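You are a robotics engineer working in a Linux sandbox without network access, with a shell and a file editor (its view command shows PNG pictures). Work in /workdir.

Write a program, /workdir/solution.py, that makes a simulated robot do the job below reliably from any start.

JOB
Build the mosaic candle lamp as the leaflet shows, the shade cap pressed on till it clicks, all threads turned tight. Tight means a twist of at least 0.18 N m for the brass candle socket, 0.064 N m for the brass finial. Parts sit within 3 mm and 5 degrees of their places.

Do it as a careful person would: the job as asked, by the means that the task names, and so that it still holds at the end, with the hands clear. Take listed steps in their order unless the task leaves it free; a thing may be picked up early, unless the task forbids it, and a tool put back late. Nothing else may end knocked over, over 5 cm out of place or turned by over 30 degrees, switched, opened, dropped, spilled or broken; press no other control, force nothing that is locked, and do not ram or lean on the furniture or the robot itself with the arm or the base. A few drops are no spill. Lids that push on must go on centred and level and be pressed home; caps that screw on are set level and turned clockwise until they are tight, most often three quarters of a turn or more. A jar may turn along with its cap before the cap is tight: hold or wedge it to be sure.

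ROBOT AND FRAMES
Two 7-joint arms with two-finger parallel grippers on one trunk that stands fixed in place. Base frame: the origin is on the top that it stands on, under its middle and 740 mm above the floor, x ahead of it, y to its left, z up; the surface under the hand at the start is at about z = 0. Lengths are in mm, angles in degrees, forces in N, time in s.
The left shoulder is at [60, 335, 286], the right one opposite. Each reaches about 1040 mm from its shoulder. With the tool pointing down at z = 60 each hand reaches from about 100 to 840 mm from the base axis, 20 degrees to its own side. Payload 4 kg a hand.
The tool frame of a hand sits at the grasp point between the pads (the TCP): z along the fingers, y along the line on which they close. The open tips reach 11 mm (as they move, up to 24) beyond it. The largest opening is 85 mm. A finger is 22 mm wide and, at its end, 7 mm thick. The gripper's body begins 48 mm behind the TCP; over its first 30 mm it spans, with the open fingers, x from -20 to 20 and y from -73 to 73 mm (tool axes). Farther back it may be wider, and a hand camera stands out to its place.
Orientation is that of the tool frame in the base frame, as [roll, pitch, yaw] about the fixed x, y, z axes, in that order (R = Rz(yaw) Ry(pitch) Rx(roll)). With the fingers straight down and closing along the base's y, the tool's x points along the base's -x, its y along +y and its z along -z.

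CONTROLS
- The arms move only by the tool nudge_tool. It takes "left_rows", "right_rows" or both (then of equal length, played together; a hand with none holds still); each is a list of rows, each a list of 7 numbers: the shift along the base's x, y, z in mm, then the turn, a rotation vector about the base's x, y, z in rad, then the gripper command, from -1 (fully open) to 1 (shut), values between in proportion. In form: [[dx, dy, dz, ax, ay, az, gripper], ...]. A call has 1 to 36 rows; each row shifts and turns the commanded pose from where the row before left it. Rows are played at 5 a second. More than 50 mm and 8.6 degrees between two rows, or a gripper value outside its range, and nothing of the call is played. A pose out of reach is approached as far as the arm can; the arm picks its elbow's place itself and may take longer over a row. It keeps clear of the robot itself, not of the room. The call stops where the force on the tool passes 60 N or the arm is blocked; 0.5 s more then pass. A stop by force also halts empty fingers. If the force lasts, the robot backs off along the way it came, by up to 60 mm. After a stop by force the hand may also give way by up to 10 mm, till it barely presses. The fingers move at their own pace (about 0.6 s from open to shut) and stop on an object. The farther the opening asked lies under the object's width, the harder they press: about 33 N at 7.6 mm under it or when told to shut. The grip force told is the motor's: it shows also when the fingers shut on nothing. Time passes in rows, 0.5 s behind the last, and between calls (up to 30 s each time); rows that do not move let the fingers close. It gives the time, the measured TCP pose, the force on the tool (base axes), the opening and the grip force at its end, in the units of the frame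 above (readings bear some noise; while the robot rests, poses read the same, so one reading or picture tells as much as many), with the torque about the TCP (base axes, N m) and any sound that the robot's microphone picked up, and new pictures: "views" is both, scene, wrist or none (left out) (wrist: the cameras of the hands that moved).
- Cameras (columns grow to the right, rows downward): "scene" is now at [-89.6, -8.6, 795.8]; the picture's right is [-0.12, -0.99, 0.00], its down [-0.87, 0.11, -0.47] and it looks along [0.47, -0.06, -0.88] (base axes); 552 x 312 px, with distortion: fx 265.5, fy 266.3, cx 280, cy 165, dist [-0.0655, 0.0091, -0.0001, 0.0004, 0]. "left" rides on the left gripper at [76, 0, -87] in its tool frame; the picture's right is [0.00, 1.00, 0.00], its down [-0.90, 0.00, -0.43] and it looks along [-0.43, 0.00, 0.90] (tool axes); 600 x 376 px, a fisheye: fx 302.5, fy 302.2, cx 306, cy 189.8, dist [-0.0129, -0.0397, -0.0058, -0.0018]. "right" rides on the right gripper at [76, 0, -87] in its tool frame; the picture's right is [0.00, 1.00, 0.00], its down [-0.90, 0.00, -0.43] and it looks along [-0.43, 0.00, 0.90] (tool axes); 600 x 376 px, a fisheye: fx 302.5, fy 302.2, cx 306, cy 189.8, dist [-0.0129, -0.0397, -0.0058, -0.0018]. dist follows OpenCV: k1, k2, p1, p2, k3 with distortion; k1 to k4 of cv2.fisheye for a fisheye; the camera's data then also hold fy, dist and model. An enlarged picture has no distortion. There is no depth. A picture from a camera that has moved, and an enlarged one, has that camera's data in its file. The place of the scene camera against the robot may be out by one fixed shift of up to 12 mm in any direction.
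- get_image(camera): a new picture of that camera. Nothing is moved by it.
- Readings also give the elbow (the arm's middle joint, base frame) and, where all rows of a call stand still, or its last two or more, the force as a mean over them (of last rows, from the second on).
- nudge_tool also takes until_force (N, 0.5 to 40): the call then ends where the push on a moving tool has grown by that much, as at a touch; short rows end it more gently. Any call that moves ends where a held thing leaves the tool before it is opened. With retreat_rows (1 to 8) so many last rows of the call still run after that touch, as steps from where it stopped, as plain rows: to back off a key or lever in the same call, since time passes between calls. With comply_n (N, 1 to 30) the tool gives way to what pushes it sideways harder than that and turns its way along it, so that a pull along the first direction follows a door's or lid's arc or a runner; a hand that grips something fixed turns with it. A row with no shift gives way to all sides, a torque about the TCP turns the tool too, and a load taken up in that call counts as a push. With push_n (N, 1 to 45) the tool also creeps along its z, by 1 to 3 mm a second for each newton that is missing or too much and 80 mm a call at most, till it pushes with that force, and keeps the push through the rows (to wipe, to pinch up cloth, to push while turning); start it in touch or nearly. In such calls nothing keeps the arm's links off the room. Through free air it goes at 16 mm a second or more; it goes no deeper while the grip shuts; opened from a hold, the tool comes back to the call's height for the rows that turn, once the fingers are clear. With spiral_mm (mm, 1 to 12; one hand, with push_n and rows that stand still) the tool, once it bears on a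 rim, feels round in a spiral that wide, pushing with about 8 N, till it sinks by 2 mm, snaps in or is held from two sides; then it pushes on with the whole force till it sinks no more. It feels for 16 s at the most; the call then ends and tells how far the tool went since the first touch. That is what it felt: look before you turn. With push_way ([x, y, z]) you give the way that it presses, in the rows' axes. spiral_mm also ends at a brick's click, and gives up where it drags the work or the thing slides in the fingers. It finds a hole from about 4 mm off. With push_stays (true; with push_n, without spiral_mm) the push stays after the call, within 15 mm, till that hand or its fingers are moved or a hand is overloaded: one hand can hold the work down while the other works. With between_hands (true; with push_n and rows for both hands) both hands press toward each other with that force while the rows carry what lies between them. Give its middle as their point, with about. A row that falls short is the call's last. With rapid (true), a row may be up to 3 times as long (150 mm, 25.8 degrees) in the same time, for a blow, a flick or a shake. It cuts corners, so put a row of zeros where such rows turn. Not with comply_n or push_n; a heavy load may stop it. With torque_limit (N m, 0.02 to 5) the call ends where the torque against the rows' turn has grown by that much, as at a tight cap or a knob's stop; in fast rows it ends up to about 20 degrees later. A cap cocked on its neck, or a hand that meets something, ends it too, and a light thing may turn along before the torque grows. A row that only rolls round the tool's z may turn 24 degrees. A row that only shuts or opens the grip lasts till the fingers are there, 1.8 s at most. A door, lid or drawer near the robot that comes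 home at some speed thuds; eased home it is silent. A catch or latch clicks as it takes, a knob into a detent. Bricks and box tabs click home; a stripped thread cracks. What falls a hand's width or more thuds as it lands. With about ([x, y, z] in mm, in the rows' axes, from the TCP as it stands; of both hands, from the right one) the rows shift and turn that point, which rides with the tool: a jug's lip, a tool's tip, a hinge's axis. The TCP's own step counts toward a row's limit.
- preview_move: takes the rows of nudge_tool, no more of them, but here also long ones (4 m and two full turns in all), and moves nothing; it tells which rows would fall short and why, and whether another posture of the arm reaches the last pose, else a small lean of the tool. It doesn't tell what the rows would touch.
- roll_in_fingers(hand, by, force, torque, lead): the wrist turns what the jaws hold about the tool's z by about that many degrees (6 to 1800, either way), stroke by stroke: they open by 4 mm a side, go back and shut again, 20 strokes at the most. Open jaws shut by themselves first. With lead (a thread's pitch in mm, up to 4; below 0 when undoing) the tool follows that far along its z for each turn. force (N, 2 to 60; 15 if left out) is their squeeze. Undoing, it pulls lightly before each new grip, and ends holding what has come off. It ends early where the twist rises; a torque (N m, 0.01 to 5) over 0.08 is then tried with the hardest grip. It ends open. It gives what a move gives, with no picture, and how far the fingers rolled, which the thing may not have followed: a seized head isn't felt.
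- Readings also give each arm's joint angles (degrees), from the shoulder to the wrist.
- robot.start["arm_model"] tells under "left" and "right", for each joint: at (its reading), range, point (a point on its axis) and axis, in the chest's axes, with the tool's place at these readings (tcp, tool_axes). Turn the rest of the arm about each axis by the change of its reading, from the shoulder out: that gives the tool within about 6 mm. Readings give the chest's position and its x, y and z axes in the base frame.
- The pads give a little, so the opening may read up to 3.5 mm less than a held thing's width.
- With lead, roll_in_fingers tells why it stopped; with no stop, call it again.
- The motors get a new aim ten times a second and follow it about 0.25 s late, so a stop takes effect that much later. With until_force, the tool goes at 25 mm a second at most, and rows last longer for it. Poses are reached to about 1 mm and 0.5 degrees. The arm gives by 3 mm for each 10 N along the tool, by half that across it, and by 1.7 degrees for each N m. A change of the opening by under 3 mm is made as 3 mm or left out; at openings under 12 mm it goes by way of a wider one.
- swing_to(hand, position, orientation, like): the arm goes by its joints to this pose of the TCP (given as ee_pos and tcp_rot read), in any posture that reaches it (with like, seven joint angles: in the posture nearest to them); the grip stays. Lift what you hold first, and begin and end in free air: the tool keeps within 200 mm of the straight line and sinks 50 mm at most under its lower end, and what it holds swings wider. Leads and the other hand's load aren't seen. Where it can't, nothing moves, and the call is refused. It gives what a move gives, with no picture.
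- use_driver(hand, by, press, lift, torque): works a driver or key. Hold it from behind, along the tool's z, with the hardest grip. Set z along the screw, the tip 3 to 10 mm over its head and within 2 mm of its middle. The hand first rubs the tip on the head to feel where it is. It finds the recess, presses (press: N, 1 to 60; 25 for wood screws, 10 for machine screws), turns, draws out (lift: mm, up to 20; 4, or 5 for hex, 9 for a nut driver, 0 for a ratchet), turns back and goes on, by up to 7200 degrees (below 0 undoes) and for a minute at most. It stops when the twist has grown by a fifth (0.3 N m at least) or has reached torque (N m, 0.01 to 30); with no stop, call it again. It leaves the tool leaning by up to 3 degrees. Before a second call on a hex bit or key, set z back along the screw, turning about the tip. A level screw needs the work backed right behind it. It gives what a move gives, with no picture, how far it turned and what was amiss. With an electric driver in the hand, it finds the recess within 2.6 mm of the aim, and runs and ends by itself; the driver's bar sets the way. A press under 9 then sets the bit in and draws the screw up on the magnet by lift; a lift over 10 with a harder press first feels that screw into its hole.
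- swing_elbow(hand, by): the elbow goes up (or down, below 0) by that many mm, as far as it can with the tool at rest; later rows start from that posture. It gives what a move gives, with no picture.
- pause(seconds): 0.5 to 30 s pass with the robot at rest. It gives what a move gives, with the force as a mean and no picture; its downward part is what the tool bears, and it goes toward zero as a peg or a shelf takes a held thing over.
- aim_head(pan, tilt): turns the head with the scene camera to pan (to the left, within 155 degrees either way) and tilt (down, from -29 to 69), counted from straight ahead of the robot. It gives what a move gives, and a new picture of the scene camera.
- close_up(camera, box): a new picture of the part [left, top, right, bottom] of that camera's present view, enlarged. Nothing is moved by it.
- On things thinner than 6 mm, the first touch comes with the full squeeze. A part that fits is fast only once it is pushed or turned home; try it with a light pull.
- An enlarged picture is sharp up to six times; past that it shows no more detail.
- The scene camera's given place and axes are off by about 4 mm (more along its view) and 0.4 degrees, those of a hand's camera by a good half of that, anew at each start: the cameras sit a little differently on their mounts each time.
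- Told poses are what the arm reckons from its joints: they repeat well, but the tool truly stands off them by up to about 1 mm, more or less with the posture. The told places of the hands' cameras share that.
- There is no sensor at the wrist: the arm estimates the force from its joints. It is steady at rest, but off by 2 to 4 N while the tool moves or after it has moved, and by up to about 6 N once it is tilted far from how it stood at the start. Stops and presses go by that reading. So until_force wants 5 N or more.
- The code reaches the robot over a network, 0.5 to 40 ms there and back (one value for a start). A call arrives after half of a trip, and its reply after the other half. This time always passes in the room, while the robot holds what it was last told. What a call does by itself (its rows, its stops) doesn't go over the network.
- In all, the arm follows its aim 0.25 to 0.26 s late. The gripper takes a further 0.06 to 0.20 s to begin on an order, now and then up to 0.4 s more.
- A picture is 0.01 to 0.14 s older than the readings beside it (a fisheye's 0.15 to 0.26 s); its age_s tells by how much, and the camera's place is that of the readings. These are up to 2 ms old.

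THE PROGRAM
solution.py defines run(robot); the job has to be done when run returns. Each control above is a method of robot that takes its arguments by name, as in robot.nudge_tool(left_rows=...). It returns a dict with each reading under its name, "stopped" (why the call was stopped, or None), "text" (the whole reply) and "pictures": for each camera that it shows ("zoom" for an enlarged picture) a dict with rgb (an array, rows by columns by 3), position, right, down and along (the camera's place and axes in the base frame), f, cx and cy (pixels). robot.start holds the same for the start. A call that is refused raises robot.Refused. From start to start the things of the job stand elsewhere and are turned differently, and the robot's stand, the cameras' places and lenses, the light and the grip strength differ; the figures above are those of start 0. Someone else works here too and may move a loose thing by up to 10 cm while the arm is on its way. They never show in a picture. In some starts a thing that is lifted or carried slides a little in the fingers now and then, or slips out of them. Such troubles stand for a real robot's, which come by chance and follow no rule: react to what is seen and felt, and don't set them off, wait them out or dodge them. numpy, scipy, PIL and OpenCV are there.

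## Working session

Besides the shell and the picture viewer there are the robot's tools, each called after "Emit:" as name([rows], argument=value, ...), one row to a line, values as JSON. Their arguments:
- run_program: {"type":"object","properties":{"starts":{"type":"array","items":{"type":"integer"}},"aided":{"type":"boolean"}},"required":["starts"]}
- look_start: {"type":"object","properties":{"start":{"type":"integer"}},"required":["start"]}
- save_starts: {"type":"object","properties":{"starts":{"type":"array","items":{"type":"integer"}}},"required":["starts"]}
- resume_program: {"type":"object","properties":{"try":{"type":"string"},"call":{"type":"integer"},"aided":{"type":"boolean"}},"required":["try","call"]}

Start 0 reads:
time_s: 0.0
left_ee_pos: [438.0, 139.5, 344.5]
left_tcp_rot: [-180.0, 0.0, -180.0]
left_force: [0.0, 0.0, 0.0]
left_ft_torque: [0.0, 0.0, 0.0]
left_gripper_width: 85.2
left_grip_force: 0.0
left_joint angles: [-0.3, 19.4, -38.8, 80.5, 12.1, 84.3, 141.9]
left_elbow: [196.0, 338.1, 684.0]
right_ee_pos: [465.3, -280.9, 347.3]
right_tcp_rot: [-180.0, 0.1, -180.0]
right_force: [0.0, 0.0, 0.0]
right_ft_torque: [0.0, 0.0, 0.0]
right_gripper_width: 85.2
right_grip_force: 0.0
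right_joint angles: [-38.6, 28.4, -73.6, 82.4, 27.1, 89.0, 146.6]
right_elbow: [206.0, -458.9, 658.8]
chest position: [-0.0, 0.1, 285.6]
chest axes: [[1.0, 0.0004, 0.0], [-0.0004, 1.0, 0.0], [0.0, 0.0, 1.0]]
head pan, tilt: [-6.9, 61.7]
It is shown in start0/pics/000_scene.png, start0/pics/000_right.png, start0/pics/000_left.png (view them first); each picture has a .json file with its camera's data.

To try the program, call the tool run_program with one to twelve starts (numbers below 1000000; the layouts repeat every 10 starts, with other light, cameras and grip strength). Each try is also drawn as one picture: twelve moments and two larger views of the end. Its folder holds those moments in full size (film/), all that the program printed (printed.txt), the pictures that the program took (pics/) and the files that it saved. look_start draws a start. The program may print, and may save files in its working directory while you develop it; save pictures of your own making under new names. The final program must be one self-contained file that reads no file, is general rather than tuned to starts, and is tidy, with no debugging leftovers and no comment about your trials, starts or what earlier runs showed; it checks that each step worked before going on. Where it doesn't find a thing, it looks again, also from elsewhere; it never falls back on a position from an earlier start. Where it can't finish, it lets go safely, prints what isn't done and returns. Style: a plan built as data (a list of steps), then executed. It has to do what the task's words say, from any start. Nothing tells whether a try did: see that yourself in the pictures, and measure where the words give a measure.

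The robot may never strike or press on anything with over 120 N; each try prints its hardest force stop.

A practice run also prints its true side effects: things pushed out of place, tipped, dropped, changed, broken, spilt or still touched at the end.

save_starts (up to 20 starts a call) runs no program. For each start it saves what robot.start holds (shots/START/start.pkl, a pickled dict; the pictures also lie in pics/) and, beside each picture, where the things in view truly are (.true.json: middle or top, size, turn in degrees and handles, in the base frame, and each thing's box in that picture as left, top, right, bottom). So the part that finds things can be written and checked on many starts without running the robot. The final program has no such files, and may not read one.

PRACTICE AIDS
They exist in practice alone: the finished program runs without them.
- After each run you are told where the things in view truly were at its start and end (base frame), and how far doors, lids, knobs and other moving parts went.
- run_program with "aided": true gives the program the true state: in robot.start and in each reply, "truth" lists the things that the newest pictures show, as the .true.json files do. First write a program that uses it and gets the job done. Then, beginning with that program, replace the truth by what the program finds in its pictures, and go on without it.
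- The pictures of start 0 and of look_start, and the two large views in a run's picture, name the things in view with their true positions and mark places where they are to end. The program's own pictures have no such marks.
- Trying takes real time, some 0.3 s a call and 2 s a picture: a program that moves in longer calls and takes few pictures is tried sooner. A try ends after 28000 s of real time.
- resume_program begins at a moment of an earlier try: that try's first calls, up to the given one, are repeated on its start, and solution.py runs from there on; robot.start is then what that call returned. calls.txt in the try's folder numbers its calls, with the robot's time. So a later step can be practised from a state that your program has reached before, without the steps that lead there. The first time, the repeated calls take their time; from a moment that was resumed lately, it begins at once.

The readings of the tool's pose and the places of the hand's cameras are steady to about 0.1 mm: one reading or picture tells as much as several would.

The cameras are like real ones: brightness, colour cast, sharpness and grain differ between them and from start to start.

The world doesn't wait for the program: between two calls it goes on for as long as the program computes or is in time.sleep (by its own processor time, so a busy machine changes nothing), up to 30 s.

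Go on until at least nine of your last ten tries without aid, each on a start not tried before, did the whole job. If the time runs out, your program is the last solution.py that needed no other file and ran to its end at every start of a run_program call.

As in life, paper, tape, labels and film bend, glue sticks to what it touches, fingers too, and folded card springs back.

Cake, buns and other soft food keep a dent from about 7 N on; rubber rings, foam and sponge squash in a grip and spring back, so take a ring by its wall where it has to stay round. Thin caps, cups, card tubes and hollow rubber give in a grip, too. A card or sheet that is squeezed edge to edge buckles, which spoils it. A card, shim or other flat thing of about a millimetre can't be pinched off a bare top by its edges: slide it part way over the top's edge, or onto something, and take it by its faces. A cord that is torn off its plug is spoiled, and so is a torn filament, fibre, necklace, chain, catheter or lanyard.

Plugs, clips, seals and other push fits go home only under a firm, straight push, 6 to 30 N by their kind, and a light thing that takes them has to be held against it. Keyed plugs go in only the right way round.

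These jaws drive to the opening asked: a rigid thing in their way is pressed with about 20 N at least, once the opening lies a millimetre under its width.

```bash
cd /workdir; ls -laR . | head -50; cat start0/pics/*.json; nproc; free -g; python3 -c "import cv2, scipy, numpy; print(cv2.__version__, scipy.__version__, numpy.__version__)"
```

```text
.:
total 16
drwxr-xr-x  4 agent agent 4096 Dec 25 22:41 .
drwxr-xr-x 22 root  root  4096 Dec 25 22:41 ..
drwxr-xr-x  2 agent agent 4096 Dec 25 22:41 pics
drwxr-xr-x  3 agent agent 4096 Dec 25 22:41 start0

./pics:
total 8
drwxr-xr-x 2 agent agent 4096 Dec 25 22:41 .
drwxr-xr-x 4 agent agent 4096 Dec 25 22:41 ..

./start0:
total 12
drwxr-xr-x 3 agent agent 4096 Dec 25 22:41 .
drwxr-xr-x 4 agent agent 4096 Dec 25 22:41 ..
drwxr-xr-x 2 agent agent 4096 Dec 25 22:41 pics

./start0/pics:
total 988
drwxr-xr-x 2 agent agent   4096 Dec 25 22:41 .
drwxr-xr-x 3 agent agent   4096 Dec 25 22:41 ..
-rw-r--r-- 1 agent agent    265 Jan  1  1970 000_left.json
-rw-r--r-- 1 agent agent 326593 Jan  1  1970 000_left.png
-rw-r--r-- 1 agent agent    271 Jan  1  1970 000_right.json
-rw-r--r-- 1 agent agent 374494 Jan  1  1970 000_right.png
-rw-r--r-- 1 agent agent    272 Jan  1  1970 000_scene.json
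-rw-r--r-- 1 agent agent 283806 Jan  1  1970 000_scene.png
{"position": [362.5, 139.0, 432.7], "right": [0.0, 1.0, -0.0008], "down": [0.9028, 0.0003, 0.43], "along": [0.43, -0.0006, -0.9028], "f": 302.5, "cx": 306.0, "cy": 189.8, "fy": 302.2, "dist": [-0.0129, -0.0397, -0.0058, -0.0018], "model": "fisheye", "age_s": 0.183}{"position": [388.2, -280.0, 434.1], "right": [0.0005, 1.0, -0.0013], "down": [0.9023, 0.0001, 0.431], "along": [0.431, -0.0014, -0.9023], "f": 302.5, "cx": 306.0, "cy": 189.8, "fy": 302.2, "dist": [-0.0129, -0.0397, -0.0058, -0.0018], "model": "fisheye", "age_s": 0.179}{"position": [-89.6, -8.6, 795.8], "right": [-0.1197, -0.9928, 0.0], "down": [-0.874, 0.1053, -0.4744], "along": [0.471, -0.0568, -0.8803], "f": 265.5, "cx": 280.0, "cy": 165.0, "fy": 266.3, "dist": [-0.0655, 0.0091, -0.0001, 0.0004, 0], "model": "radial", "age_s": 0.119}2
               total        used        free      shared  buff/cache   available
Mem:               3           0           3           0           0           3
Swap:              0           0           0
4.12.0 1.16.1 2.3.5
```

View /workdir/start0/pics/000_scene.png

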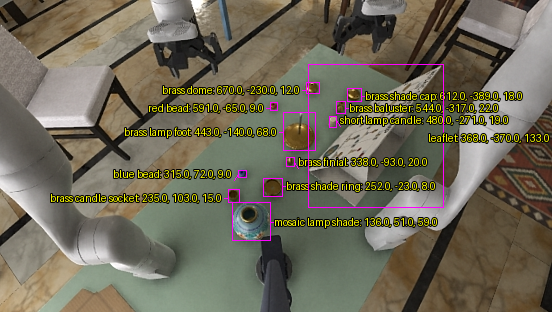

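View /workdir/start0/pics/000_right.png

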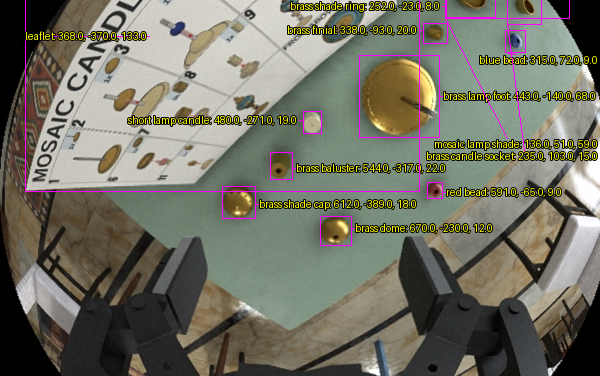

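View /workdir/start0/pics/000_left.png

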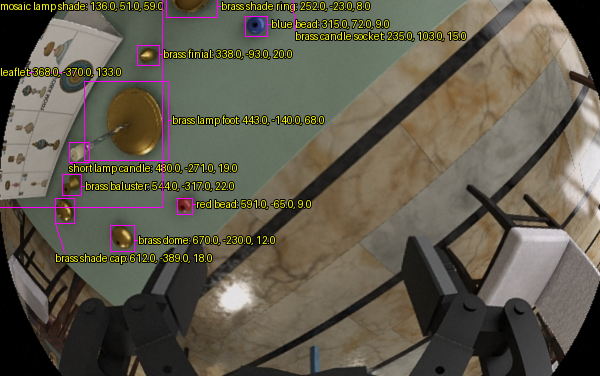

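Emit:
save_starts(starts=[0,1,2,3,4,5,6,7,8,9,10,11,12,13,14,15,16,17,18,19])

```text
shots/0: start.pkl, pics/000_scene.true.json, pics/000_right.true.json, pics/000_left.true.json
shots/1: start.pkl, pics/000_scene.true.json, pics/000_right.true.json, pics/000_left.true.json
shots/2: start.pkl, pics/000_scene.true.json, pics/000_right.true.json, pics/000_left.true.json
shots/3: start.pkl, pics/000_scene.true.json, pics/000_right.true.json, pics/000_left.true.json
shots/4: start.pkl, pics/000_scene.true.json, pics/000_right.true.json, pics/000_left.true.json
shots/5: start.pkl, pics/000_scene.true.json, pics/000_right.true.json, pics/000_left.true.json
shots/6: start.pkl, pics/000_scene.true.json, pics/000_right.true.json, pics/000_left.true.json
shots/7: start.pkl, pics/000_scene.true.json, pics/000_right.true.json, pics/000_left.true.json
shots/8: start.pkl, pics/000_scene.true.json, pics/000_right.true.json, pics/000_left.true.json
shots/9: start.pkl, pics/000_scene.true.json, pics/000_right.true.json, pics/000_left.true.json
shots/10: start.pkl, pics/000_scene.true.json, pics/000_right.true.json, pics/000_left.true.json
shots/11: start.pkl, pics/000_scene.true.json, pics/000_right.true.json, pics/000_left.true.json
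shots/12: start.pkl, pics/000_scene.true.json, pics/000_right.true.json, pics/000_left.true.json
shots/13: start.pkl, pics/000_scene.true.json, pics/000_right.true.json, pics/000_left.true.json
shots/14: start.pkl, pics/000_scene.true.json, pics/000_right.true.json, pics/000_left.true.json
shots/15: start.pkl, pics/000_scene.true.json, pics/000_right.true.json, pics/000_left.true.json
shots/16: start.pkl, pics/000_scene.true.json, pics/000_right.true.json, pics/000_left.true.json
shots/17: start.pkl, pics/000_scene.true.json, pics/000_right.true.json, pics/000_left.true.json
shots/18: start.pkl, pics/000_scene.true.json, pics/000_right.true.json, pics/000_left.true.json
shots/19: start.pkl, pics/000_scene.true.json, pics/000_right.true.json, pics/000_left.true.json
```

Emit:
look_start(start=1)

```text
time_s: 0.0
left_ee_pos: [451.0, 93.3, 280.8]
left_tcp_rot: [180.0, 0.1, 180.0]
left_force: [0.0, 0.0, 0.0]
left_ft_torque: [0.0, 0.0, 0.0]
left_gripper_width: 85.1
left_grip_force: 0.0
left_joint angles: [9.9, 25.0, -32.4, 83.6, 13.6, 75.3, 136.7]
left_elbow: [233.1, 306.1, 669.0]
right_ee_pos: [377.7, -262.0, 334.0]
right_tcp_rot: [-180.0, 0.0, 180.0]
right_force: [0.0, 0.0, 0.0]
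right_ft_torque: [0.0, 0.0, 0.0]
right_gripper_width: 85.1
right_grip_force: 0.0
right_joint angles: [121.1, -30.7, 75.1, 100.8, 29.6, 88.1, 130.7]
right_elbow: [177.1, -504.0, 651.0]
chest position: [-0.1, 0.1, 285.8]
chest axes: [[1.0, 0.0004, 0.0], [-0.0004, 1.0, 0.0], [0.0, 0.0, 1.0]]
head pan, tilt: [-1.8, 62.6]
pictures: runs/002_start1/pics/000_scene.png, runs/002_start1/pics/000_right.png, runs/002_start1/pics/000_left.png
```

```bash
cd /workdir; python3 -m json.tool shots/0/pics/000_scene.true.json | tr -d ' \n' | sed 's/},/},\n/g'; echo; python3 - <<'E'
import pickle
s=pickle.load(open('shots/0/start.pkl','rb'))
for k,v in s.items():
    if k=='pictures':
        for c,p in v.items(): print(c,{a:(b if a!='rgb' else b.shape) for a,b in p.items()})
    else: print(k,':',v)
E
```

```text
{"time_s":0.0,"things":[{"name":"brasslampfoot","centre":[443.0,-140.0,68.0],"size":[116.0,116.0,136.0],"yaw":146.0,"tilt":0,"foot_top_z":[0.0,136.0],"box":[283,112,315,150]},
{"name":"brassdome","centre":[670.0,-230.0,12.0],"size":[52.0,49.0,24.0],"yaw":109.0,"tilt":0,"foot_top_z":[0.0,24.0],"box":[306,82,319,93]},
{"name":"bluebead","centre":[315.0,72.0,9.0],"size":[27.0,26.0,18.0],"yaw":103.0,"tilt":0,"foot_top_z":[0.0,18.0],"box":[238,170,246,177]},
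{"name":"brassbaluster","centre":[544.0,-317.0,22.0],"size":[33.0,31.0,44.0],"yaw":120.0,"tilt":0,"foot_top_z":[0.0,44.0],"box":[336,101,345,113]},
{"name":"redbead","centre":[591.0,-65.0,9.0],"size":[27.0,26.0,18.0],"yaw":107.0,"tilt":0,"foot_top_z":[0.0,18.0],"box":[270,102,277,110]},
{"name":"brassshadering","centre":[252.0,-23.0,8.0],"size":[58.0,58.0,15.0],"yaw":169.0,"tilt":0,"foot_top_z":[0.0,15.0],"box":[263,178,282,196]},
{"name":"shortlampcandle","centre":[480.0,-271.0,19.0],"size":[24.0,24.0,38.0],"yaw":161.0,"tilt":0,"foot_top_z":[0.0,38.0],"box":[329,116,336,127]},
{"name":"mosaiclampshade","centre":[136.0,51.0,59.0],"size":[108.0,108.0,118.0],"yaw":145.0,"tilt":0,"foot_top_z":[0.0,118.0],"box":[232,202,270,240]},
{"name":"brasscandlesocket","centre":[235.0,103.0,15.0],"size":[33.0,33.0,29.0],"yaw":-77.0,"tilt":0,"foot_top_z":[0.0,29.0],"box":[228,189,239,202]},
{"name":"brassshadecap","centre":[612.0,-389.0,18.0],"size":[52.0,52.0,36.0],"yaw":-74.0,"tilt":0,"foot_top_z":[0.0,36.0],"box":[347,88,361,101]},
{"name":"brassfinial","centre":[338.0,-93.0,20.0],"size":[25.0,25.0,39.0],"yaw":-16.0,"tilt":0,"foot_top_z":[0.0,39.0],"box":[286,157,294,166]},
{"name":"leaflet","centre":[368.0,-370.0,133.0],"size":[420.0,193.0,265.0],"yaw":132.0,"tilt":0,"foot_top_z":[0.0,265.0],"box":[308,64,443,207]}]}
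stopped : None
text : time_s: 0.0
left_ee_pos: [438.0, 139.5, 344.5]
left_tcp_rot: [-180.0, 0.0, -180.0]
left_force: [0.0, 0.0, 0.0]
left_ft_torque: [0.0, 0.0, 0.0]
left_gripper_width: 85.2
left_grip_force: 0.0
left_joint angles: [-0.3, 19.4, -38.8, 80.5, 12.1, 84.3, 141.9]
left_elbow: [196.0, 338.1, 684.0]
right_ee_pos: [465.3, -280.9, 347.3]
right_tcp_rot: [-180.0, 0.1, -180.0]
right_force: [0.0, 0.0, 0.0]
right_ft_torque: [0.0, 0.0, 0.0]
right_gripper_width: 85.2
right_grip_force: 0.0
right_joint angles: [-38.6, 28.4, -73.6, 82.4, 27.1, 89.0, 146.6]
right_elbow: [206.0, -458.9, 658.8]
chest position: [-0.0, 0.1, 285.6]
chest axes: [[1.0, 0.0004, 0.0], [-0.0004, 1.0, 0.0], [0.0, 0.0, 1.0]]
head pan, tilt: [-6.9, 61.7]
time_s : 0.0
left_ee_pos : [438.0, 139.5, 344.5]
left_tcp_rot : [-180.0, 0.0, -180.0]
left_force : [0.0, 0.0, 0.0]
left_ft_torque : [0.0, 0.0, 0.0]
left_gripper_width : 85.2
left_grip_force : 0.0
left_joint angles : [-0.3, 19.4, -38.8, 80.5, 12.1, 84.3, 141.9]
left_elbow : [196.0, 338.1, 684.0]
right_ee_pos : [465.3, -280.9, 347.3]
right_tcp_rot : [-180.0, 0.1, -180.0]
right_force : [0.0, 0.0, 0.0]
right_ft_torque : [0.0, 0.0, 0.0]
right_gripper_width : 85.2
right_grip_force : 0.0
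right_joint angles : [-38.6, 28.4, -73.6, 82.4, 27.1, 89.0, 146.6]
right_elbow : [206.0, -458.9, 658.8]
chest position : [-0.0, 0.1, 285.6]
chest axes : [[1.0, 0.0004, 0.0], [-0.0004, 1.0, 0.0], [0.0, 0.0, 1.0]]
head pan, tilt : [-6.9, 61.7]
scene {'position': array([-89.6,  -8.6, 795.8]), 'right': array([-0.1197, -0.9928,  0.    ]), 'down': array([-0.874 ,  0.1053, -0.4744]), 'along': array([ 0.471 , -0.0568, -0.8803]), 'f': 265.5, 'cx': 280.0, 'cy': 165.0, 'fy': 266.3, 'dist': array([-0.0655,  0.0091, -0.0001,  0.0004,  0.    ]), 'model': 'radial', 'age_s': 0.119, 'rgb': (312, 552, 3)}
right {'position': array([ 388.2, -280. ,  434.1]), 'right': array([ 5.0e-04,  1.0e+00, -1.3e-03]), 'down': array([9.023e-01, 1.000e-04, 4.310e-01]), 'along': array([ 0.431 , -0.0014, -0.9023]), 'f': 302.5, 'cx': 306.0, 'cy': 189.8, 'fy': 302.2, 'dist': array([-0.0129, -0.0397, -0.0058, -0.0018]), 'model': 'fisheye', 'age_s': 0.179, 'rgb': (376, 600, 3)}
left {'position': array([362.5, 139. , 432.7]), 'right': array([ 0.e+00,  1.e+00, -8.e-04]), 'down': array([9.028e-01, 3.000e-04, 4.300e-01]), 'along': array([ 4.300e-01, -6.000e-04, -9.028e-01]), 'f': 302.5, 'cx': 306.0, 'cy': 189.8, 'fy': 302.2, 'dist': array([-0.0129, -0.0397, -0.0058, -0.0018]), 'model': 'fisheye', 'age_s': 0.183, 'rgb': (376, 600, 3)}
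arm_model : {'left': {'at': [-0.33, 19.39, -38.82, 80.51, 12.07, 84.28, 141.89], 'range': [[-175.0, 175.0], [-126.0, 126.0], [-175.0, 175.0], [2.0, 145.0], [-175.0, 175.0], [-117.0, 117.0], [-175.0, 175.0]], 'point': [[60.0, 330.0, -128.3], [60.0, 335.4, 0.0], [129.8, 342.2, 198.5], [195.9, 337.6, 398.2], [355.4, 204.6, 378.8], [438.2, 139.5, 368.2], [438.1, 139.3, 200.8]], 'axis': [[0.0, 0.0, -1.0], [-0.0058, 1.0, 0.0], [0.3321, 0.0019, 0.9433], [0.5868, 0.7825, -0.2082], [0.7831, -0.6138, -0.0997], [0.6169, 0.7871, -0.0001], [-0.0001, -0.0001, -1.0]], 'slides': [False, False, False, False, False, False, False], 'tcp': [438.1, 139.3, 58.7], 'tool_axes': [[-1.0, -0.0003, 0.0001], [-0.0003, 1.0, -0.0001], [-0.0001, -0.0001, -1.0]]}, 'right': {'at': [-38.57, 28.35, -73.58, 82.38, 27.14, 89.02, 146.59], 'range': [[-175.0, 175.0], [-126.0, 126.0], [-175.0, 175.0], [2.0, 145.0], [-175.0, 175.0], [-117.0, 117.0], [-175.0, 175.0]], 'point': [[60.0, -330.0, -128.3], [56.6, -334.2, 0.0], [130.8, -401.5, 185.2], [205.8, -459.0, 373.2], [376.7, -339.5, 372.7], [465.0, -281.1, 371.0], [465.1, -280.9, 203.5]], 'axis': [[0.0, 0.0, 1.0], [0.6235, 0.7818, 0.0], [-0.3713, 0.2961, -0.88], [-0.4838, 0.7473, 0.4555], [-0.8347, -0.5504, 0.0163], [-0.5505, 0.8348, -0.0006], [-0.0011, 0.0001, 1.0]], 'slides': [False, False, False, False, False, False, False], 'tcp': [465.3, -280.9, 61.5], 'tool_axes': [[-1.0, 0.0002, -0.0011], [0.0002, 1.0, -0.0001], [0.0011, -0.0001, -1.0]]}}
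```

View /workdir/runs/002_start1/pics/000_scene.png

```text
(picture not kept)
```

```bash
cd /workdir; python3 - <<'E'
import json,pickle,numpy as np
from PIL import Image
for s in range(20):
    d={}
    for c in ['scene','left','right']:
        for t in json.load(open(f'shots/{s}/pics/000_{c}.true.json'))['things']: d[t['name']]=t
    if s<12:
      print('--',s)
      for n,t in d.items(): print('  %-22s'%n,t['centre'],t['size'],t['yaw'],t['tilt'], {k:v for k,v in t.items() if k not in('name','centre','size','yaw','tilt','box','foot_top_z')} or '')
ims=[pickle.load(open(f'shots/{s}/start.pkl','rb'))['pictures']['scene']['rgb'] for s in range(12)]
Image.fromarray(np.vstack([np.hstack(ims[i*3:i*3+3]) for i in range(4)])).save('pics/scenes.png')
E
```

```text
-- 0
  brass lamp foot        [443.0, -140.0, 68.0] [116.0, 116.0, 136.0] 146.0 0 
  brass dome             [670.0, -230.0, 12.0] [52.0, 49.0, 24.0] 109.0 0 
  blue bead              [315.0, 72.0, 9.0] [27.0, 26.0, 18.0] 103.0 0 
  brass baluster         [544.0, -317.0, 22.0] [33.0, 31.0, 44.0] 120.0 0 
  red bead               [591.0, -65.0, 9.0] [27.0, 26.0, 18.0] 107.0 0 
  brass shade ring       [252.0, -23.0, 8.0] [58.0, 58.0, 15.0] 169.0 0 
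  short lamp candle      [480.0, -271.0, 19.0] [24.0, 24.0, 38.0] 161.0 0 
  mosaic lamp shade      [136.0, 51.0, 59.0] [108.0, 108.0, 118.0] 145.0 0 
  brass candle socket    [235.0, 103.0, 15.0] [33.0, 33.0, 29.0] -77.0 0 
  brass shade cap        [612.0, -389.0, 18.0] [52.0, 52.0, 36.0] -74.0 0 
  brass finial           [338.0, -93.0, 20.0] [25.0, 25.0, 39.0] -16.0 0 
  leaflet                [368.0, -370.0, 133.0] [420.0, 193.0, 265.0] 132.0 0 
-- 1
  brass lamp foot        [477.0, -158.0, 68.0] [116.0, 116.0, 136.0] 119.0 0 
  brass dome             [703.0, -190.0, 12.0] [52.0, 49.0, 24.0] 125.0 0 
  blue bead              [358.0, -13.0, 9.0] [27.0, 26.0, 18.0] 99.0 0 
  brass baluster         [689.0, -307.0, 22.0] [33.0, 31.0, 44.0] 164.0 0 
  red bead               [617.0, -142.0, 9.0] [27.0, 26.0, 18.0] 116.0 0 
  brass shade ring       [296.0, 48.0, 8.0] [58.0, 58.0, 15.0] 128.0 0 
  short lamp candle      [589.0, -222.0, 19.0] [24.0, 24.0, 38.0] 121.0 0 
  mosaic lamp shade      [145.0, -62.0, 59.0] [108.0, 108.0, 118.0] 165.0 0 
  brass candle socket    [343.0, 202.0, 15.0] [33.0, 33.0, 29.0] -21.0 0 
  brass shade cap        [647.0, -387.0, 18.0] [52.0, 52.0, 36.0] -43.0 0 
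  brass finial           [336.0, -166.0, 20.0] [25.0, 25.0, 39.0] -6.0 0 
  leaflet                [421.0, -459.0, 133.0] [420.0, 193.0, 265.0] 130.0 0 
-- 2
  brass lamp foot        [338.0, -59.0, 68.0] [116.0, 116.0, 136.0] 137.0 0 
  brass dome             [480.0, -74.0, 12.0] [52.0, 49.0, 24.0] 127.0 0 
  blue bead              [223.0, 106.0, 9.0] [27.0, 26.0, 18.0] 112.0 0 
  brass baluster         [626.0, -266.0, 22.0] [33.0, 31.0, 44.0] 137.0 0 
  red bead               [561.0, -1.0, 9.0] [27.0, 26.0, 18.0] 113.0 0 
  brass shade ring       [404.0, 54.0, 8.0] [58.0, 58.0, 15.0] 123.0 0 
  short lamp candle      [393.0, -153.0, 19.0] [24.0, 24.0, 38.0] 169.0 0 
  mosaic lamp shade      [116.0, 151.0, 59.0] [108.0, 108.0, 118.0] 166.0 0 
  brass candle socket    [326.0, 237.0, 15.0] [33.0, 33.0, 29.0] -76.0 0 
  brass shade cap        [532.0, -280.0, 18.0] [52.0, 52.0, 36.0] -6.0 0 
  brass finial           [281.0, 53.0, 20.0] [25.0, 25.0, 39.0] -44.0 0 
  leaflet                [244.0, -235.0, 133.0] [420.0, 193.0, 265.0] 130.0 0 
-- 3
  brass lamp foot        [443.0, -73.0, 68.0] [116.0, 116.0, 136.0] 159.0 0 
  brass dome             [675.0, -255.0, 12.0] [52.0, 49.0, 24.0] 110.0 0 
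  blue bead              [424.0, 134.0, 9.0] [27.0, 26.0, 18.0] 138.0 0 
  brass baluster         [752.0, -234.0, 22.0] [33.0, 31.0, 44.0] 119.0 0 
  red bead               [606.0, -171.0, 9.0] [27.0, 26.0, 18.0] 124.0 0 
  brass shade ring       [311.0, 5.0, 8.0] [58.0, 58.0, 15.0] 111.0 0 
  short lamp candle      [443.0, -273.0, 19.0] [24.0, 24.0, 38.0] 112.0 0 
  mosaic lamp shade      [165.0, -98.0, 59.0] [108.0, 108.0, 118.0] 112.0 0 
  brass candle socket    [270.0, 102.0, 15.0] [33.0, 33.0, 29.0] -51.0 0 
  brass shade cap        [639.0, -329.0, 18.0] [52.0, 52.0, 36.0] -51.0 0 
  brass finial           [352.0, -176.0, 20.0] [25.0, 25.0, 39.0] -26.0 0 
  leaflet                [395.0, -476.0, 133.0] [420.0, 193.0, 265.0] 145.0 0 
-- 4
  brass lamp foot        [478.0, -119.0, 68.0] [116.0, 116.0, 136.0] 144.0 0 
  brass dome             [606.0, -202.0, 12.0] [52.0, 49.0, 24.0] 133.0 0 
  blue bead              [433.0, 8.0, 9.0] [27.0, 26.0, 18.0] 99.0 0 
  brass baluster         [707.0, -281.0, 22.0] [33.0, 31.0, 44.0] 128.0 0 
  red bead               [668.0, -143.0, 9.0] [27.0, 26.0, 18.0] 166.0 0 
  brass shade ring       [364.0, -34.0, 8.0] [58.0, 58.0, 15.0] 161.0 0 
  short lamp candle      [542.0, -330.0, 19.0] [24.0, 24.0, 38.0] 145.0 0 
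  mosaic lamp shade      [203.0, 109.0, 59.0] [108.0, 108.0, 118.0] 128.0 0 
  brass candle socket    [367.0, 168.0, 15.0] [33.0, 33.0, 29.0] -63.0 0 
  brass shade cap        [660.0, -323.0, 18.0] [52.0, 52.0, 36.0] -41.0 0 
  brass finial           [327.0, -137.0, 20.0] [25.0, 25.0, 39.0] -48.0 0 
  leaflet                [409.0, -423.0, 133.0] [420.0, 193.0, 265.0] 132.0 0 
-- 5
  brass lamp foot        [389.0, -84.0, 68.0] [116.0, 116.0, 136.0] 165.0 0 
  brass dome             [580.0, -160.0, 12.0] [52.0, 49.0, 24.0] 161.0 0 
  blue bead              [272.0, 152.0, 9.0] [27.0, 26.0, 18.0] 116.0 0 
  brass baluster         [599.0, -237.0, 22.0] [33.0, 31.0, 44.0] 128.0 0 
  red bead               [566.0, -52.0, 9.0] [27.0, 26.0, 18.0] 132.0 0 
  brass shade ring       [305.0, 28.0, 8.0] [58.0, 58.0, 15.0] 157.0 0 
  short lamp candle      [456.0, -175.0, 19.0] [24.0, 24.0, 38.0] 140.0 0 
  mosaic lamp shade      [103.0, 178.0, 59.0] [108.0, 108.0, 118.0] 107.0 0 
  brass candle socket    [360.0, 216.0, 15.0] [33.0, 33.0, 29.0] -32.0 0 
  brass shade cap        [545.0, -285.0, 18.0] [52.0, 52.0, 36.0] -67.0 0 
  brass finial           [196.0, -45.0, 20.0] [25.0, 25.0, 39.0] -75.0 0 
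  leaflet                [381.0, -406.0, 133.0] [420.0, 193.0, 265.0] 124.0 0 
-- 6
  brass lamp foot        [435.0, -113.0, 68.0] [116.0, 116.0, 136.0] 122.0 0 
  brass dome             [577.0, -165.0, 12.0] [52.0, 49.0, 24.0] 131.0 0 
  blue bead              [485.0, 11.0, 9.0] [27.0, 26.0, 18.0] 157.0 0 
  brass baluster         [710.0, -290.0, 22.0] [33.0, 31.0, 44.0] 109.0 0 
  red bead               [638.0, -238.0, 9.0] [27.0, 26.0, 18.0] 158.0 0 
  brass shade ring       [366.0, 39.0, 8.0] [58.0, 58.0, 15.0] 131.0 0 
  short lamp candle      [495.0, -213.0, 19.0] [24.0, 24.0, 38.0] 162.0 0 
  mosaic lamp shade      [197.0, 91.0, 59.0] [108.0, 108.0, 118.0] 128.0 0 
  brass candle socket    [298.0, 142.0, 15.0] [33.0, 33.0, 29.0] -57.0 0 
  brass shade cap        [514.0, -312.0, 18.0] [52.0, 52.0, 36.0] -64.0 0 
  brass finial           [289.0, -75.0, 20.0] [25.0, 25.0, 39.0] -57.0 0 
  leaflet                [375.0, -425.0, 133.0] [420.0, 193.0, 265.0] 127.0 0 
-- 7
  brass lamp foot        [433.0, -154.0, 68.0] [116.0, 116.0, 136.0] 163.0 0 
  brass dome             [684.0, -155.0, 12.0] [52.0, 49.0, 24.0] 159.0 0 
  blue bead              [355.0, -26.0, 9.0] [27.0, 26.0, 18.0] 123.0 0 
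  brass baluster         [686.0, -263.0, 22.0] [33.0, 31.0, 44.0] 162.0 0 
  red bead               [584.0, -90.0, 9.0] [27.0, 26.0, 18.0] 111.0 0 
  brass shade ring       [311.0, 22.0, 8.0] [58.0, 58.0, 15.0] 137.0 0 
  short lamp candle      [572.0, -265.0, 19.0] [24.0, 24.0, 38.0] 124.0 0 
  mosaic lamp shade      [196.0, -50.0, 59.0] [108.0, 108.0, 118.0] 104.0 0 
  brass candle socket    [385.0, 193.0, 15.0] [33.0, 33.0, 29.0] -42.0 0 
  brass shade cap        [726.0, -330.0, 18.0] [52.0, 52.0, 36.0] -79.0 0 
  brass finial           [301.0, -246.0, 20.0] [25.0, 25.0, 39.0] -57.0 0 
  leaflet                [422.0, -479.0, 133.0] [420.0, 193.0, 265.0] 130.0 0 
-- 8
  brass lamp foot        [464.0, -200.0, 68.0] [116.0, 116.0, 136.0] 133.0 0 
  brass dome             [661.0, -353.0, 12.0] [52.0, 49.0, 24.0] 134.0 0 
  blue bead              [486.0, -29.0, 9.0] [27.0, 26.0, 18.0] 102.0 0 
  brass baluster         [496.0, -361.0, 22.0] [33.0, 31.0, 44.0] 124.0 0 
  red bead               [652.0, -247.0, 9.0] [27.0, 26.0, 18.0] 135.0 0 
  brass shade ring       [377.0, -60.0, 8.0] [58.0, 58.0, 15.0] 162.0 0 
  short lamp candle      [580.0, -383.0, 19.0] [24.0, 24.0, 38.0] 103.0 0 
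  mosaic lamp shade      [151.0, -74.0, 59.0] [108.0, 108.0, 118.0] 138.0 0 
  brass candle socket    [249.0, 16.0, 15.0] [33.0, 33.0, 29.0] -9.0 0 
  brass shade cap        [705.0, -433.0, 18.0] [52.0, 52.0, 36.0] -24.0 0 
  brass finial           [314.0, -160.0, 20.0] [25.0, 25.0, 39.0] -9.0 0 
  leaflet                [359.0, -492.0, 133.0] [420.0, 193.0, 265.0] 140.0 0 
-- 9
  brass lamp foot        [415.0, -147.0, 68.0] [116.0, 116.0, 136.0] 175.0 0 
  brass dome             [661.0, -209.0, 12.0] [52.0, 49.0, 24.0] 151.0 0 
  blue bead              [497.0, 55.0, 9.0] [27.0, 26.0, 18.0] 102.0 0 
  brass baluster         [710.0, -287.0, 22.0] [33.0, 31.0, 44.0] 153.0 0 
  red bead               [612.0, -130.0, 9.0] [27.0, 26.0, 18.0] 142.0 0 
  brass shade ring       [304.0, 36.0, 8.0] [58.0, 58.0, 15.0] 129.0 0 
  short lamp candle      [530.0, -231.0, 19.0] [24.0, 24.0, 38.0] 119.0 0 
  mosaic lamp shade      [189.0, 74.0, 59.0] [108.0, 108.0, 118.0] 128.0 0 
  brass candle socket    [272.0, 166.0, 15.0] [33.0, 33.0, 29.0] -13.0 0 
  brass shade cap        [619.0, -316.0, 18.0] [52.0, 52.0, 36.0] -53.0 0 
  brass finial           [314.0, -227.0, 20.0] [25.0, 25.0, 39.0] -66.0 0 
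  leaflet                [419.0, -483.0, 133.0] [420.0, 193.0, 265.0] 126.0 0 
-- 10
  brass lamp foot        [443.0, -140.0, 68.0] [116.0, 116.0, 136.0] 146.0 0 
  brass dome             [670.0, -230.0, 12.0] [52.0, 49.0, 24.0] 109.0 0 
  blue bead              [315.0, 72.0, 9.0] [27.0, 26.0, 18.0] 103.0 0 
  brass baluster         [544.0, -318.0, 22.0] [33.0, 31.0, 44.0] 120.0 0 
  red bead               [591.0, -65.0, 9.0] [27.0, 26.0, 18.0] 107.0 0 
  brass shade ring       [252.0, -23.0, 8.0] [58.0, 58.0, 15.0] 169.0 0 
  short lamp candle      [480.0, -271.0, 19.0] [24.0, 24.0, 38.0] 161.0 0 
  mosaic lamp shade      [136.0, 51.0, 59.0] [108.0, 108.0, 118.0] 145.0 0 
  brass candle socket    [235.0, 103.0, 15.0] [33.0, 33.0, 29.0] -77.0 0 
  brass shade cap        [612.0, -389.0, 18.0] [52.0, 52.0, 36.0] -74.0 0 
  brass finial           [338.0, -93.0, 20.0] [25.0, 25.0, 39.0] -16.0 0 
  leaflet                [368.0, -370.0, 133.0] [420.0, 193.0, 265.0] 132.0 0 
-- 11
  brass lamp foot        [477.0, -158.0, 68.0] [116.0, 116.0, 136.0] 119.0 0 
  brass dome             [703.0, -190.0, 12.0] [52.0, 49.0, 24.0] 125.0 0 
  blue bead              [358.0, -13.0, 9.0] [27.0, 26.0, 18.0] 99.0 0 
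  brass baluster         [689.0, -307.0, 22.0] [33.0, 31.0, 44.0] 164.0 0 
  red bead               [617.0, -142.0, 9.0] [27.0, 26.0, 18.0] 116.0 0 
  brass shade ring       [296.0, 48.0, 8.0] [58.0, 58.0, 15.0] 128.0 0 
  short lamp candle      [589.0, -222.0, 19.0] [24.0, 24.0, 38.0] 121.0 0 
  mosaic lamp shade      [145.0, -62.0, 59.0] [108.0, 108.0, 118.0] 165.0 0 
  brass candle socket    [343.0, 202.0, 15.0] [33.0, 33.0, 29.0] -21.0 0 
  brass shade cap        [647.0, -387.0, 18.0] [52.0, 52.0, 36.0] -43.0 0 
  brass finial           [336.0, -166.0, 20.0] [25.0, 25.0, 39.0] -6.0 0 
  leaflet                [421.0, -459.0, 133.0] [420.0, 193.0, 265.0] 130.0 0 
```

View /workdir/pics/scenes.png

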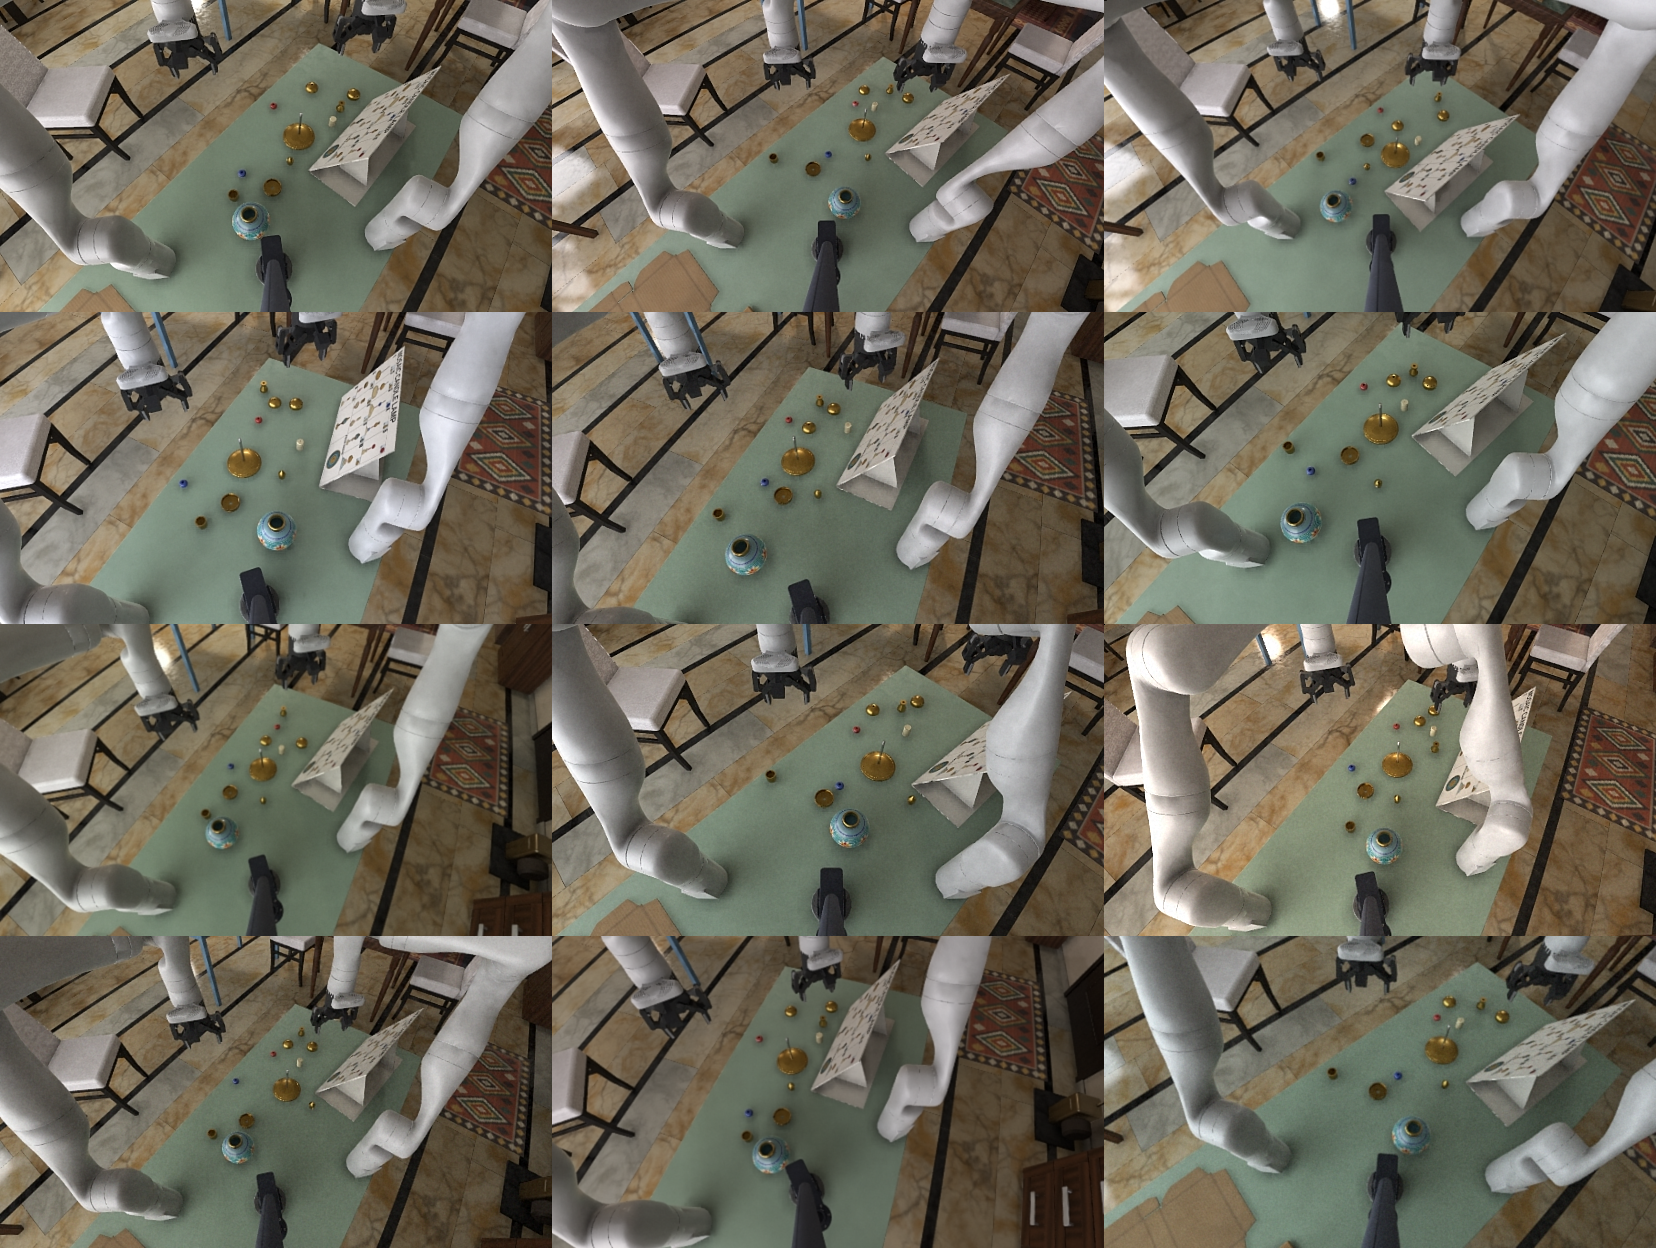

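```bash
mkdir -p /workdir/dev; cd /workdir; cat > solution.py <<'E'
import numpy as np, pickle
from scipy.spatial.transform import Rotation as Rot
from PIL import Image
def R_of(r,h): return Rot.from_euler('xyz',r[h+'_tcp_rot'],degrees=True).as_matrix()
def tool(head,lean=0):
    # camera looks toward heading 'head'
    R=np.array([[-1,0,0],[0,1,0],[0,0,-1.]])
    return Rot.from_euler('z',head,degrees=True).as_matrix()@Rot.from_euler('y',-lean,degrees=True).as_matrix()@R
def run(robot):
    r=robot.start
    print([m for m in dir(robot) if not m.startswith('_')])
    def go(h,p,R,g=-1):
        nonlocal r
        p0=np.array(r[h+'_ee_pos']);R0=R_of(r,h)
        d=np.array(p)-p0; w=Rot.from_matrix(R@R0.T).as_rotvec()
        n=int(max(np.linalg.norm(d)/40,np.linalg.norm(w)/0.14))+1
        while n>0:
            k=min(n,36)
            rows=[list(d/n)+list(w/n)+[g]]*k
            r=robot.nudge_tool(**{h+'_rows':[[float(x) for x in q] for q in rows]})
            d=d*(n-k)/n; w=w*(n-k)/n; n-=k
        print(r['text'])
    go('right',[465,-450,480],tool(0))
    R=tool(-138,35)
    cam=np.array([368,-370,133])+400*np.array([np.cos(np.radians(42))*.866,np.sin(np.radians(42))*.866,.5])
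    p=cam-R@np.array([76,0,-87])
    go('left',[500,50,344],tool(-70))
    go('left',p,R)
    r=robot.get_image(camera='left')
    print(r['text'])
    for i,b in enumerate([[130,60,480,290],[140,70,310,180],[300,70,470,180],[140,170,310,280],[300,170,470,280]]):
        z=robot.close_up(camera='left',box=b)
        print(z['text'],{a:(b if a!='rgb' else b.shape) for a,b in z['pictures']['zoom'].items()})
E
```

```text
(no output)
```

Emit:
run_program(starts=[0])

```text
start 0: the program ran to its end; ended at 6 s after 9 calls; force stops 0; side effects: none; picture: runs/003_start0/film.png
truly, at the start (base frame, mm): brass lamp foot middle [443.0, -140.0, 68.0], turned 146.0 degrees; brass dome middle [670.0, -230.0, 12.0], turned 109.0 degrees; blue bead middle [315.0, 72.0, 9.0], turned 103.0 degrees; brass baluster middle [544.0, -317.0, 22.0], turned 120.0 degrees; red bead middle [591.0, -65.0, 9.0], turned 107.0 degrees; brass shade ring middle [252.0, -23.0, 8.0], turned 169.0 degrees; short lamp candle middle [480.0, -271.0, 19.0], turned 161.0 degrees; mosaic lamp shade middle [136.0, 51.0, 59.0], turned 145.0 degrees; brass candle socket middle [235.0, 103.0, 15.0], turned -77.0 degrees; brass shade cap middle [612.0, -389.0, 18.0], turned -74.0 degrees; brass finial middle [338.0, -93.0, 20.0], turned -16.0 degrees; leaflet middle [368.0, -370.0, 133.0], turned 132.0 degrees
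truly, at the end (base frame, mm): brass lamp foot middle [443.0, -140.0, 68.0], turned 146.0 degrees; brass dome middle [670.0, -230.0, 12.0], turned 109.0 degrees; blue bead middle [315.0, 72.0, 9.0], turned 103.0 degrees; brass baluster middle [544.0, -317.0, 22.0], turned 120.0 degrees; red bead middle [591.0, -65.0, 9.0], turned 107.0 degrees; brass shade ring middle [252.0, -23.0, 8.0], turned 169.0 degrees; short lamp candle middle [480.0, -271.0, 19.0], turned 161.0 degrees; mosaic lamp shade middle [136.0, 51.0, 59.0], turned 145.0 degrees; brass candle socket middle [235.0, 103.0, 15.0], turned -77.0 degrees; brass shade cap middle [612.0, -389.0, 18.0], turned -74.0 degrees; brass finial middle [338.0, -93.0, 20.0], turned -16.0 degrees; leaflet middle [368.0, -370.0, 133.0], turned 132.0 degrees
, 0.0, 0.0], [0.0, 1.0, 0.0], [0.0, 0.0, 1.0]]
head pan, tilt: [-6.9, 61.7]
time_s: 5.3
left_ee_pos: [498.2, 48.8, 342.2]
left_tcp_rot: [-179.6, 0.6, 110.9]
left_force: [0.4, 1.3, 0.6]
left_ft_torque: [-0.15, 0.14, 0.03]
left_gripper_width: 85.2
left_grip_force: 0.1
left_joint angles: [4.3, 60.5, -107.2, 59.6, 70.0, 117.5, 175.5]
left_elbow: [423.0, 316.0, 498.1]
left hand out of reach, approached as far as the arm can: row 1 (row 1: joint 6, 7 at its end (1 is at the shoulder); short by 24.0 mm and 7.0 degrees)
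right_ee_pos: [464.6, -449.9, 479.4]
right_tcp_rot: [-180.0, 0.0, -180.0]
right_force: [-1.3, 1.6, 0.9]
right_ft_torque: [-0.28, -0.33, -0.09]
right_gripper_width: 85.2
right_grip_force: 0.1
right_joint angles: [-49.9, 29.8, -74.0, 52.6, 31.7, 114.7, 172.7]
right_elbow: [183.2, -491.9, 654.0]
left joints allow a turn about the tool's z of: [0.0, -360.0]
chest position: [-0.0, 0.1, 285.6]
chest axes: [[1.0, 0.0, 0.0], [0.0, 1.0, 0.0], [0.0, 0.0, 1.0]]
head pan, tilt: [-6.9, 61.7]
taken
1.37 times; it has an f, cx and cy of its own {'position': array([471.6, 119.6, 429.5]), 'right': array([ 0.9343,  0.3565, -0.008 ]), 'down': array([ 0.3233, -0.8374,  0.4407]), 'along': array([ 0.1504, -0.4144, -0.8976]), 'f': 413.4, 'cx': 302.2, 'cy': 328.7, 'age_s': 0.166, 'rgb': (600, 600, 3)}
2.92 times; it has an f, cx and cy of its own {'position': array([471.6, 119.6, 429.5]), 'right': array([ 0.9343,  0.3565, -0.008 ]), 'down': array([ 0.3233, -0.8374,  0.4407]), 'along': array([ 0.1505, -0.4143, -0.8976]), 'f': 882.1, 'cx': 587.5, 'cy': 526.4, 'age_s': 0.173, 'rgb': (600, 600, 3)}
2.93 times; it has an f, cx and cy of its own {'position': array([471.6, 119.6, 429.5]), 'right': array([ 0.9342,  0.3566, -0.0079]), 'down': array([ 0.3234, -0.8374,  0.4406]), 'along': array([ 0.1505, -0.4143, -0.8977]), 'f': 887.0, 'cx': 18.4, 'cy': 526.8, 'age_s': 0.18, 'rgb': (600, 600, 3)}
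3.02 times; it has an f, cx and cy of its own {'position': array([471.6, 119.7, 429.4]), 'right': array([ 0.9342,  0.3566, -0.0079]), 'down': array([ 0.3234, -0.8373,  0.4406]), 'along': array([ 0.1505, -0.4143, -0.8977]), 'f': 913.4, 'cx': 587.5, 'cy': 173.6, 'age_s': 0.153, 'rgb': (600, 600, 3)}
3.03 times; it has an f, cx and cy of its own {'position': array([471.6, 119.7, 429.4]), 'right': array([ 0.9342,  0.3567, -0.0079]), 'down': array([ 0.3235, -0.8373,  0.4406]), 'along': array([ 0.1506, -0.4142, -0.8977]), 'f': 917.3, 'cx': 18.7, 'cy': 173.7, 'age_s': 0.183, 'rgb': (600, 600, 3)}
```

```bash
cd /workdir; sed -i "s/go('left',\[500,50,344\],tool(-70))/go('left',[500,100,344],tool(110))\n    go('left',[500,50,300],tool(200))/; s/        print(r\['text'\])/        print(r['text'][:600])/; s/print(z\['text'\].*/pass/" solution.py; cat runs/003_start0/printed.txt | head -3; ls runs/003_start0 runs/003_start0/*
```

```text
['Refused', 'start']
time_s: 1.9
left_ee_pos: [438.0, 139.4, 344.5]
runs/003_start0/calls.txt
runs/003_start0/film.png
runs/003_start0/printed.txt
runs/003_start0/solution.py

runs/003_start0:
calls.txt
film
film.png
pics
printed.txt
solution.py

runs/003_start0/film:
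00_0s.png
01_0s.png
02_0s.png
03_5s.png
04_5s.png
05_5s.png
06_5s.png
07_5s.png
08_5s.png
09_6s.png
10_6s.png
11_6s.png

runs/003_start0/pics:
000_left.json
000_left.png
000_right.json
000_right.png
000_scene.json
000_scene.png
005_left.json
005_left.png
006_zoom.json
006_zoom.png
007_zoom.json
007_zoom.png
008_zoom.json
008_zoom.png
009_zoom.json
009_zoom.png
010_zoom.json
010_zoom.png
```

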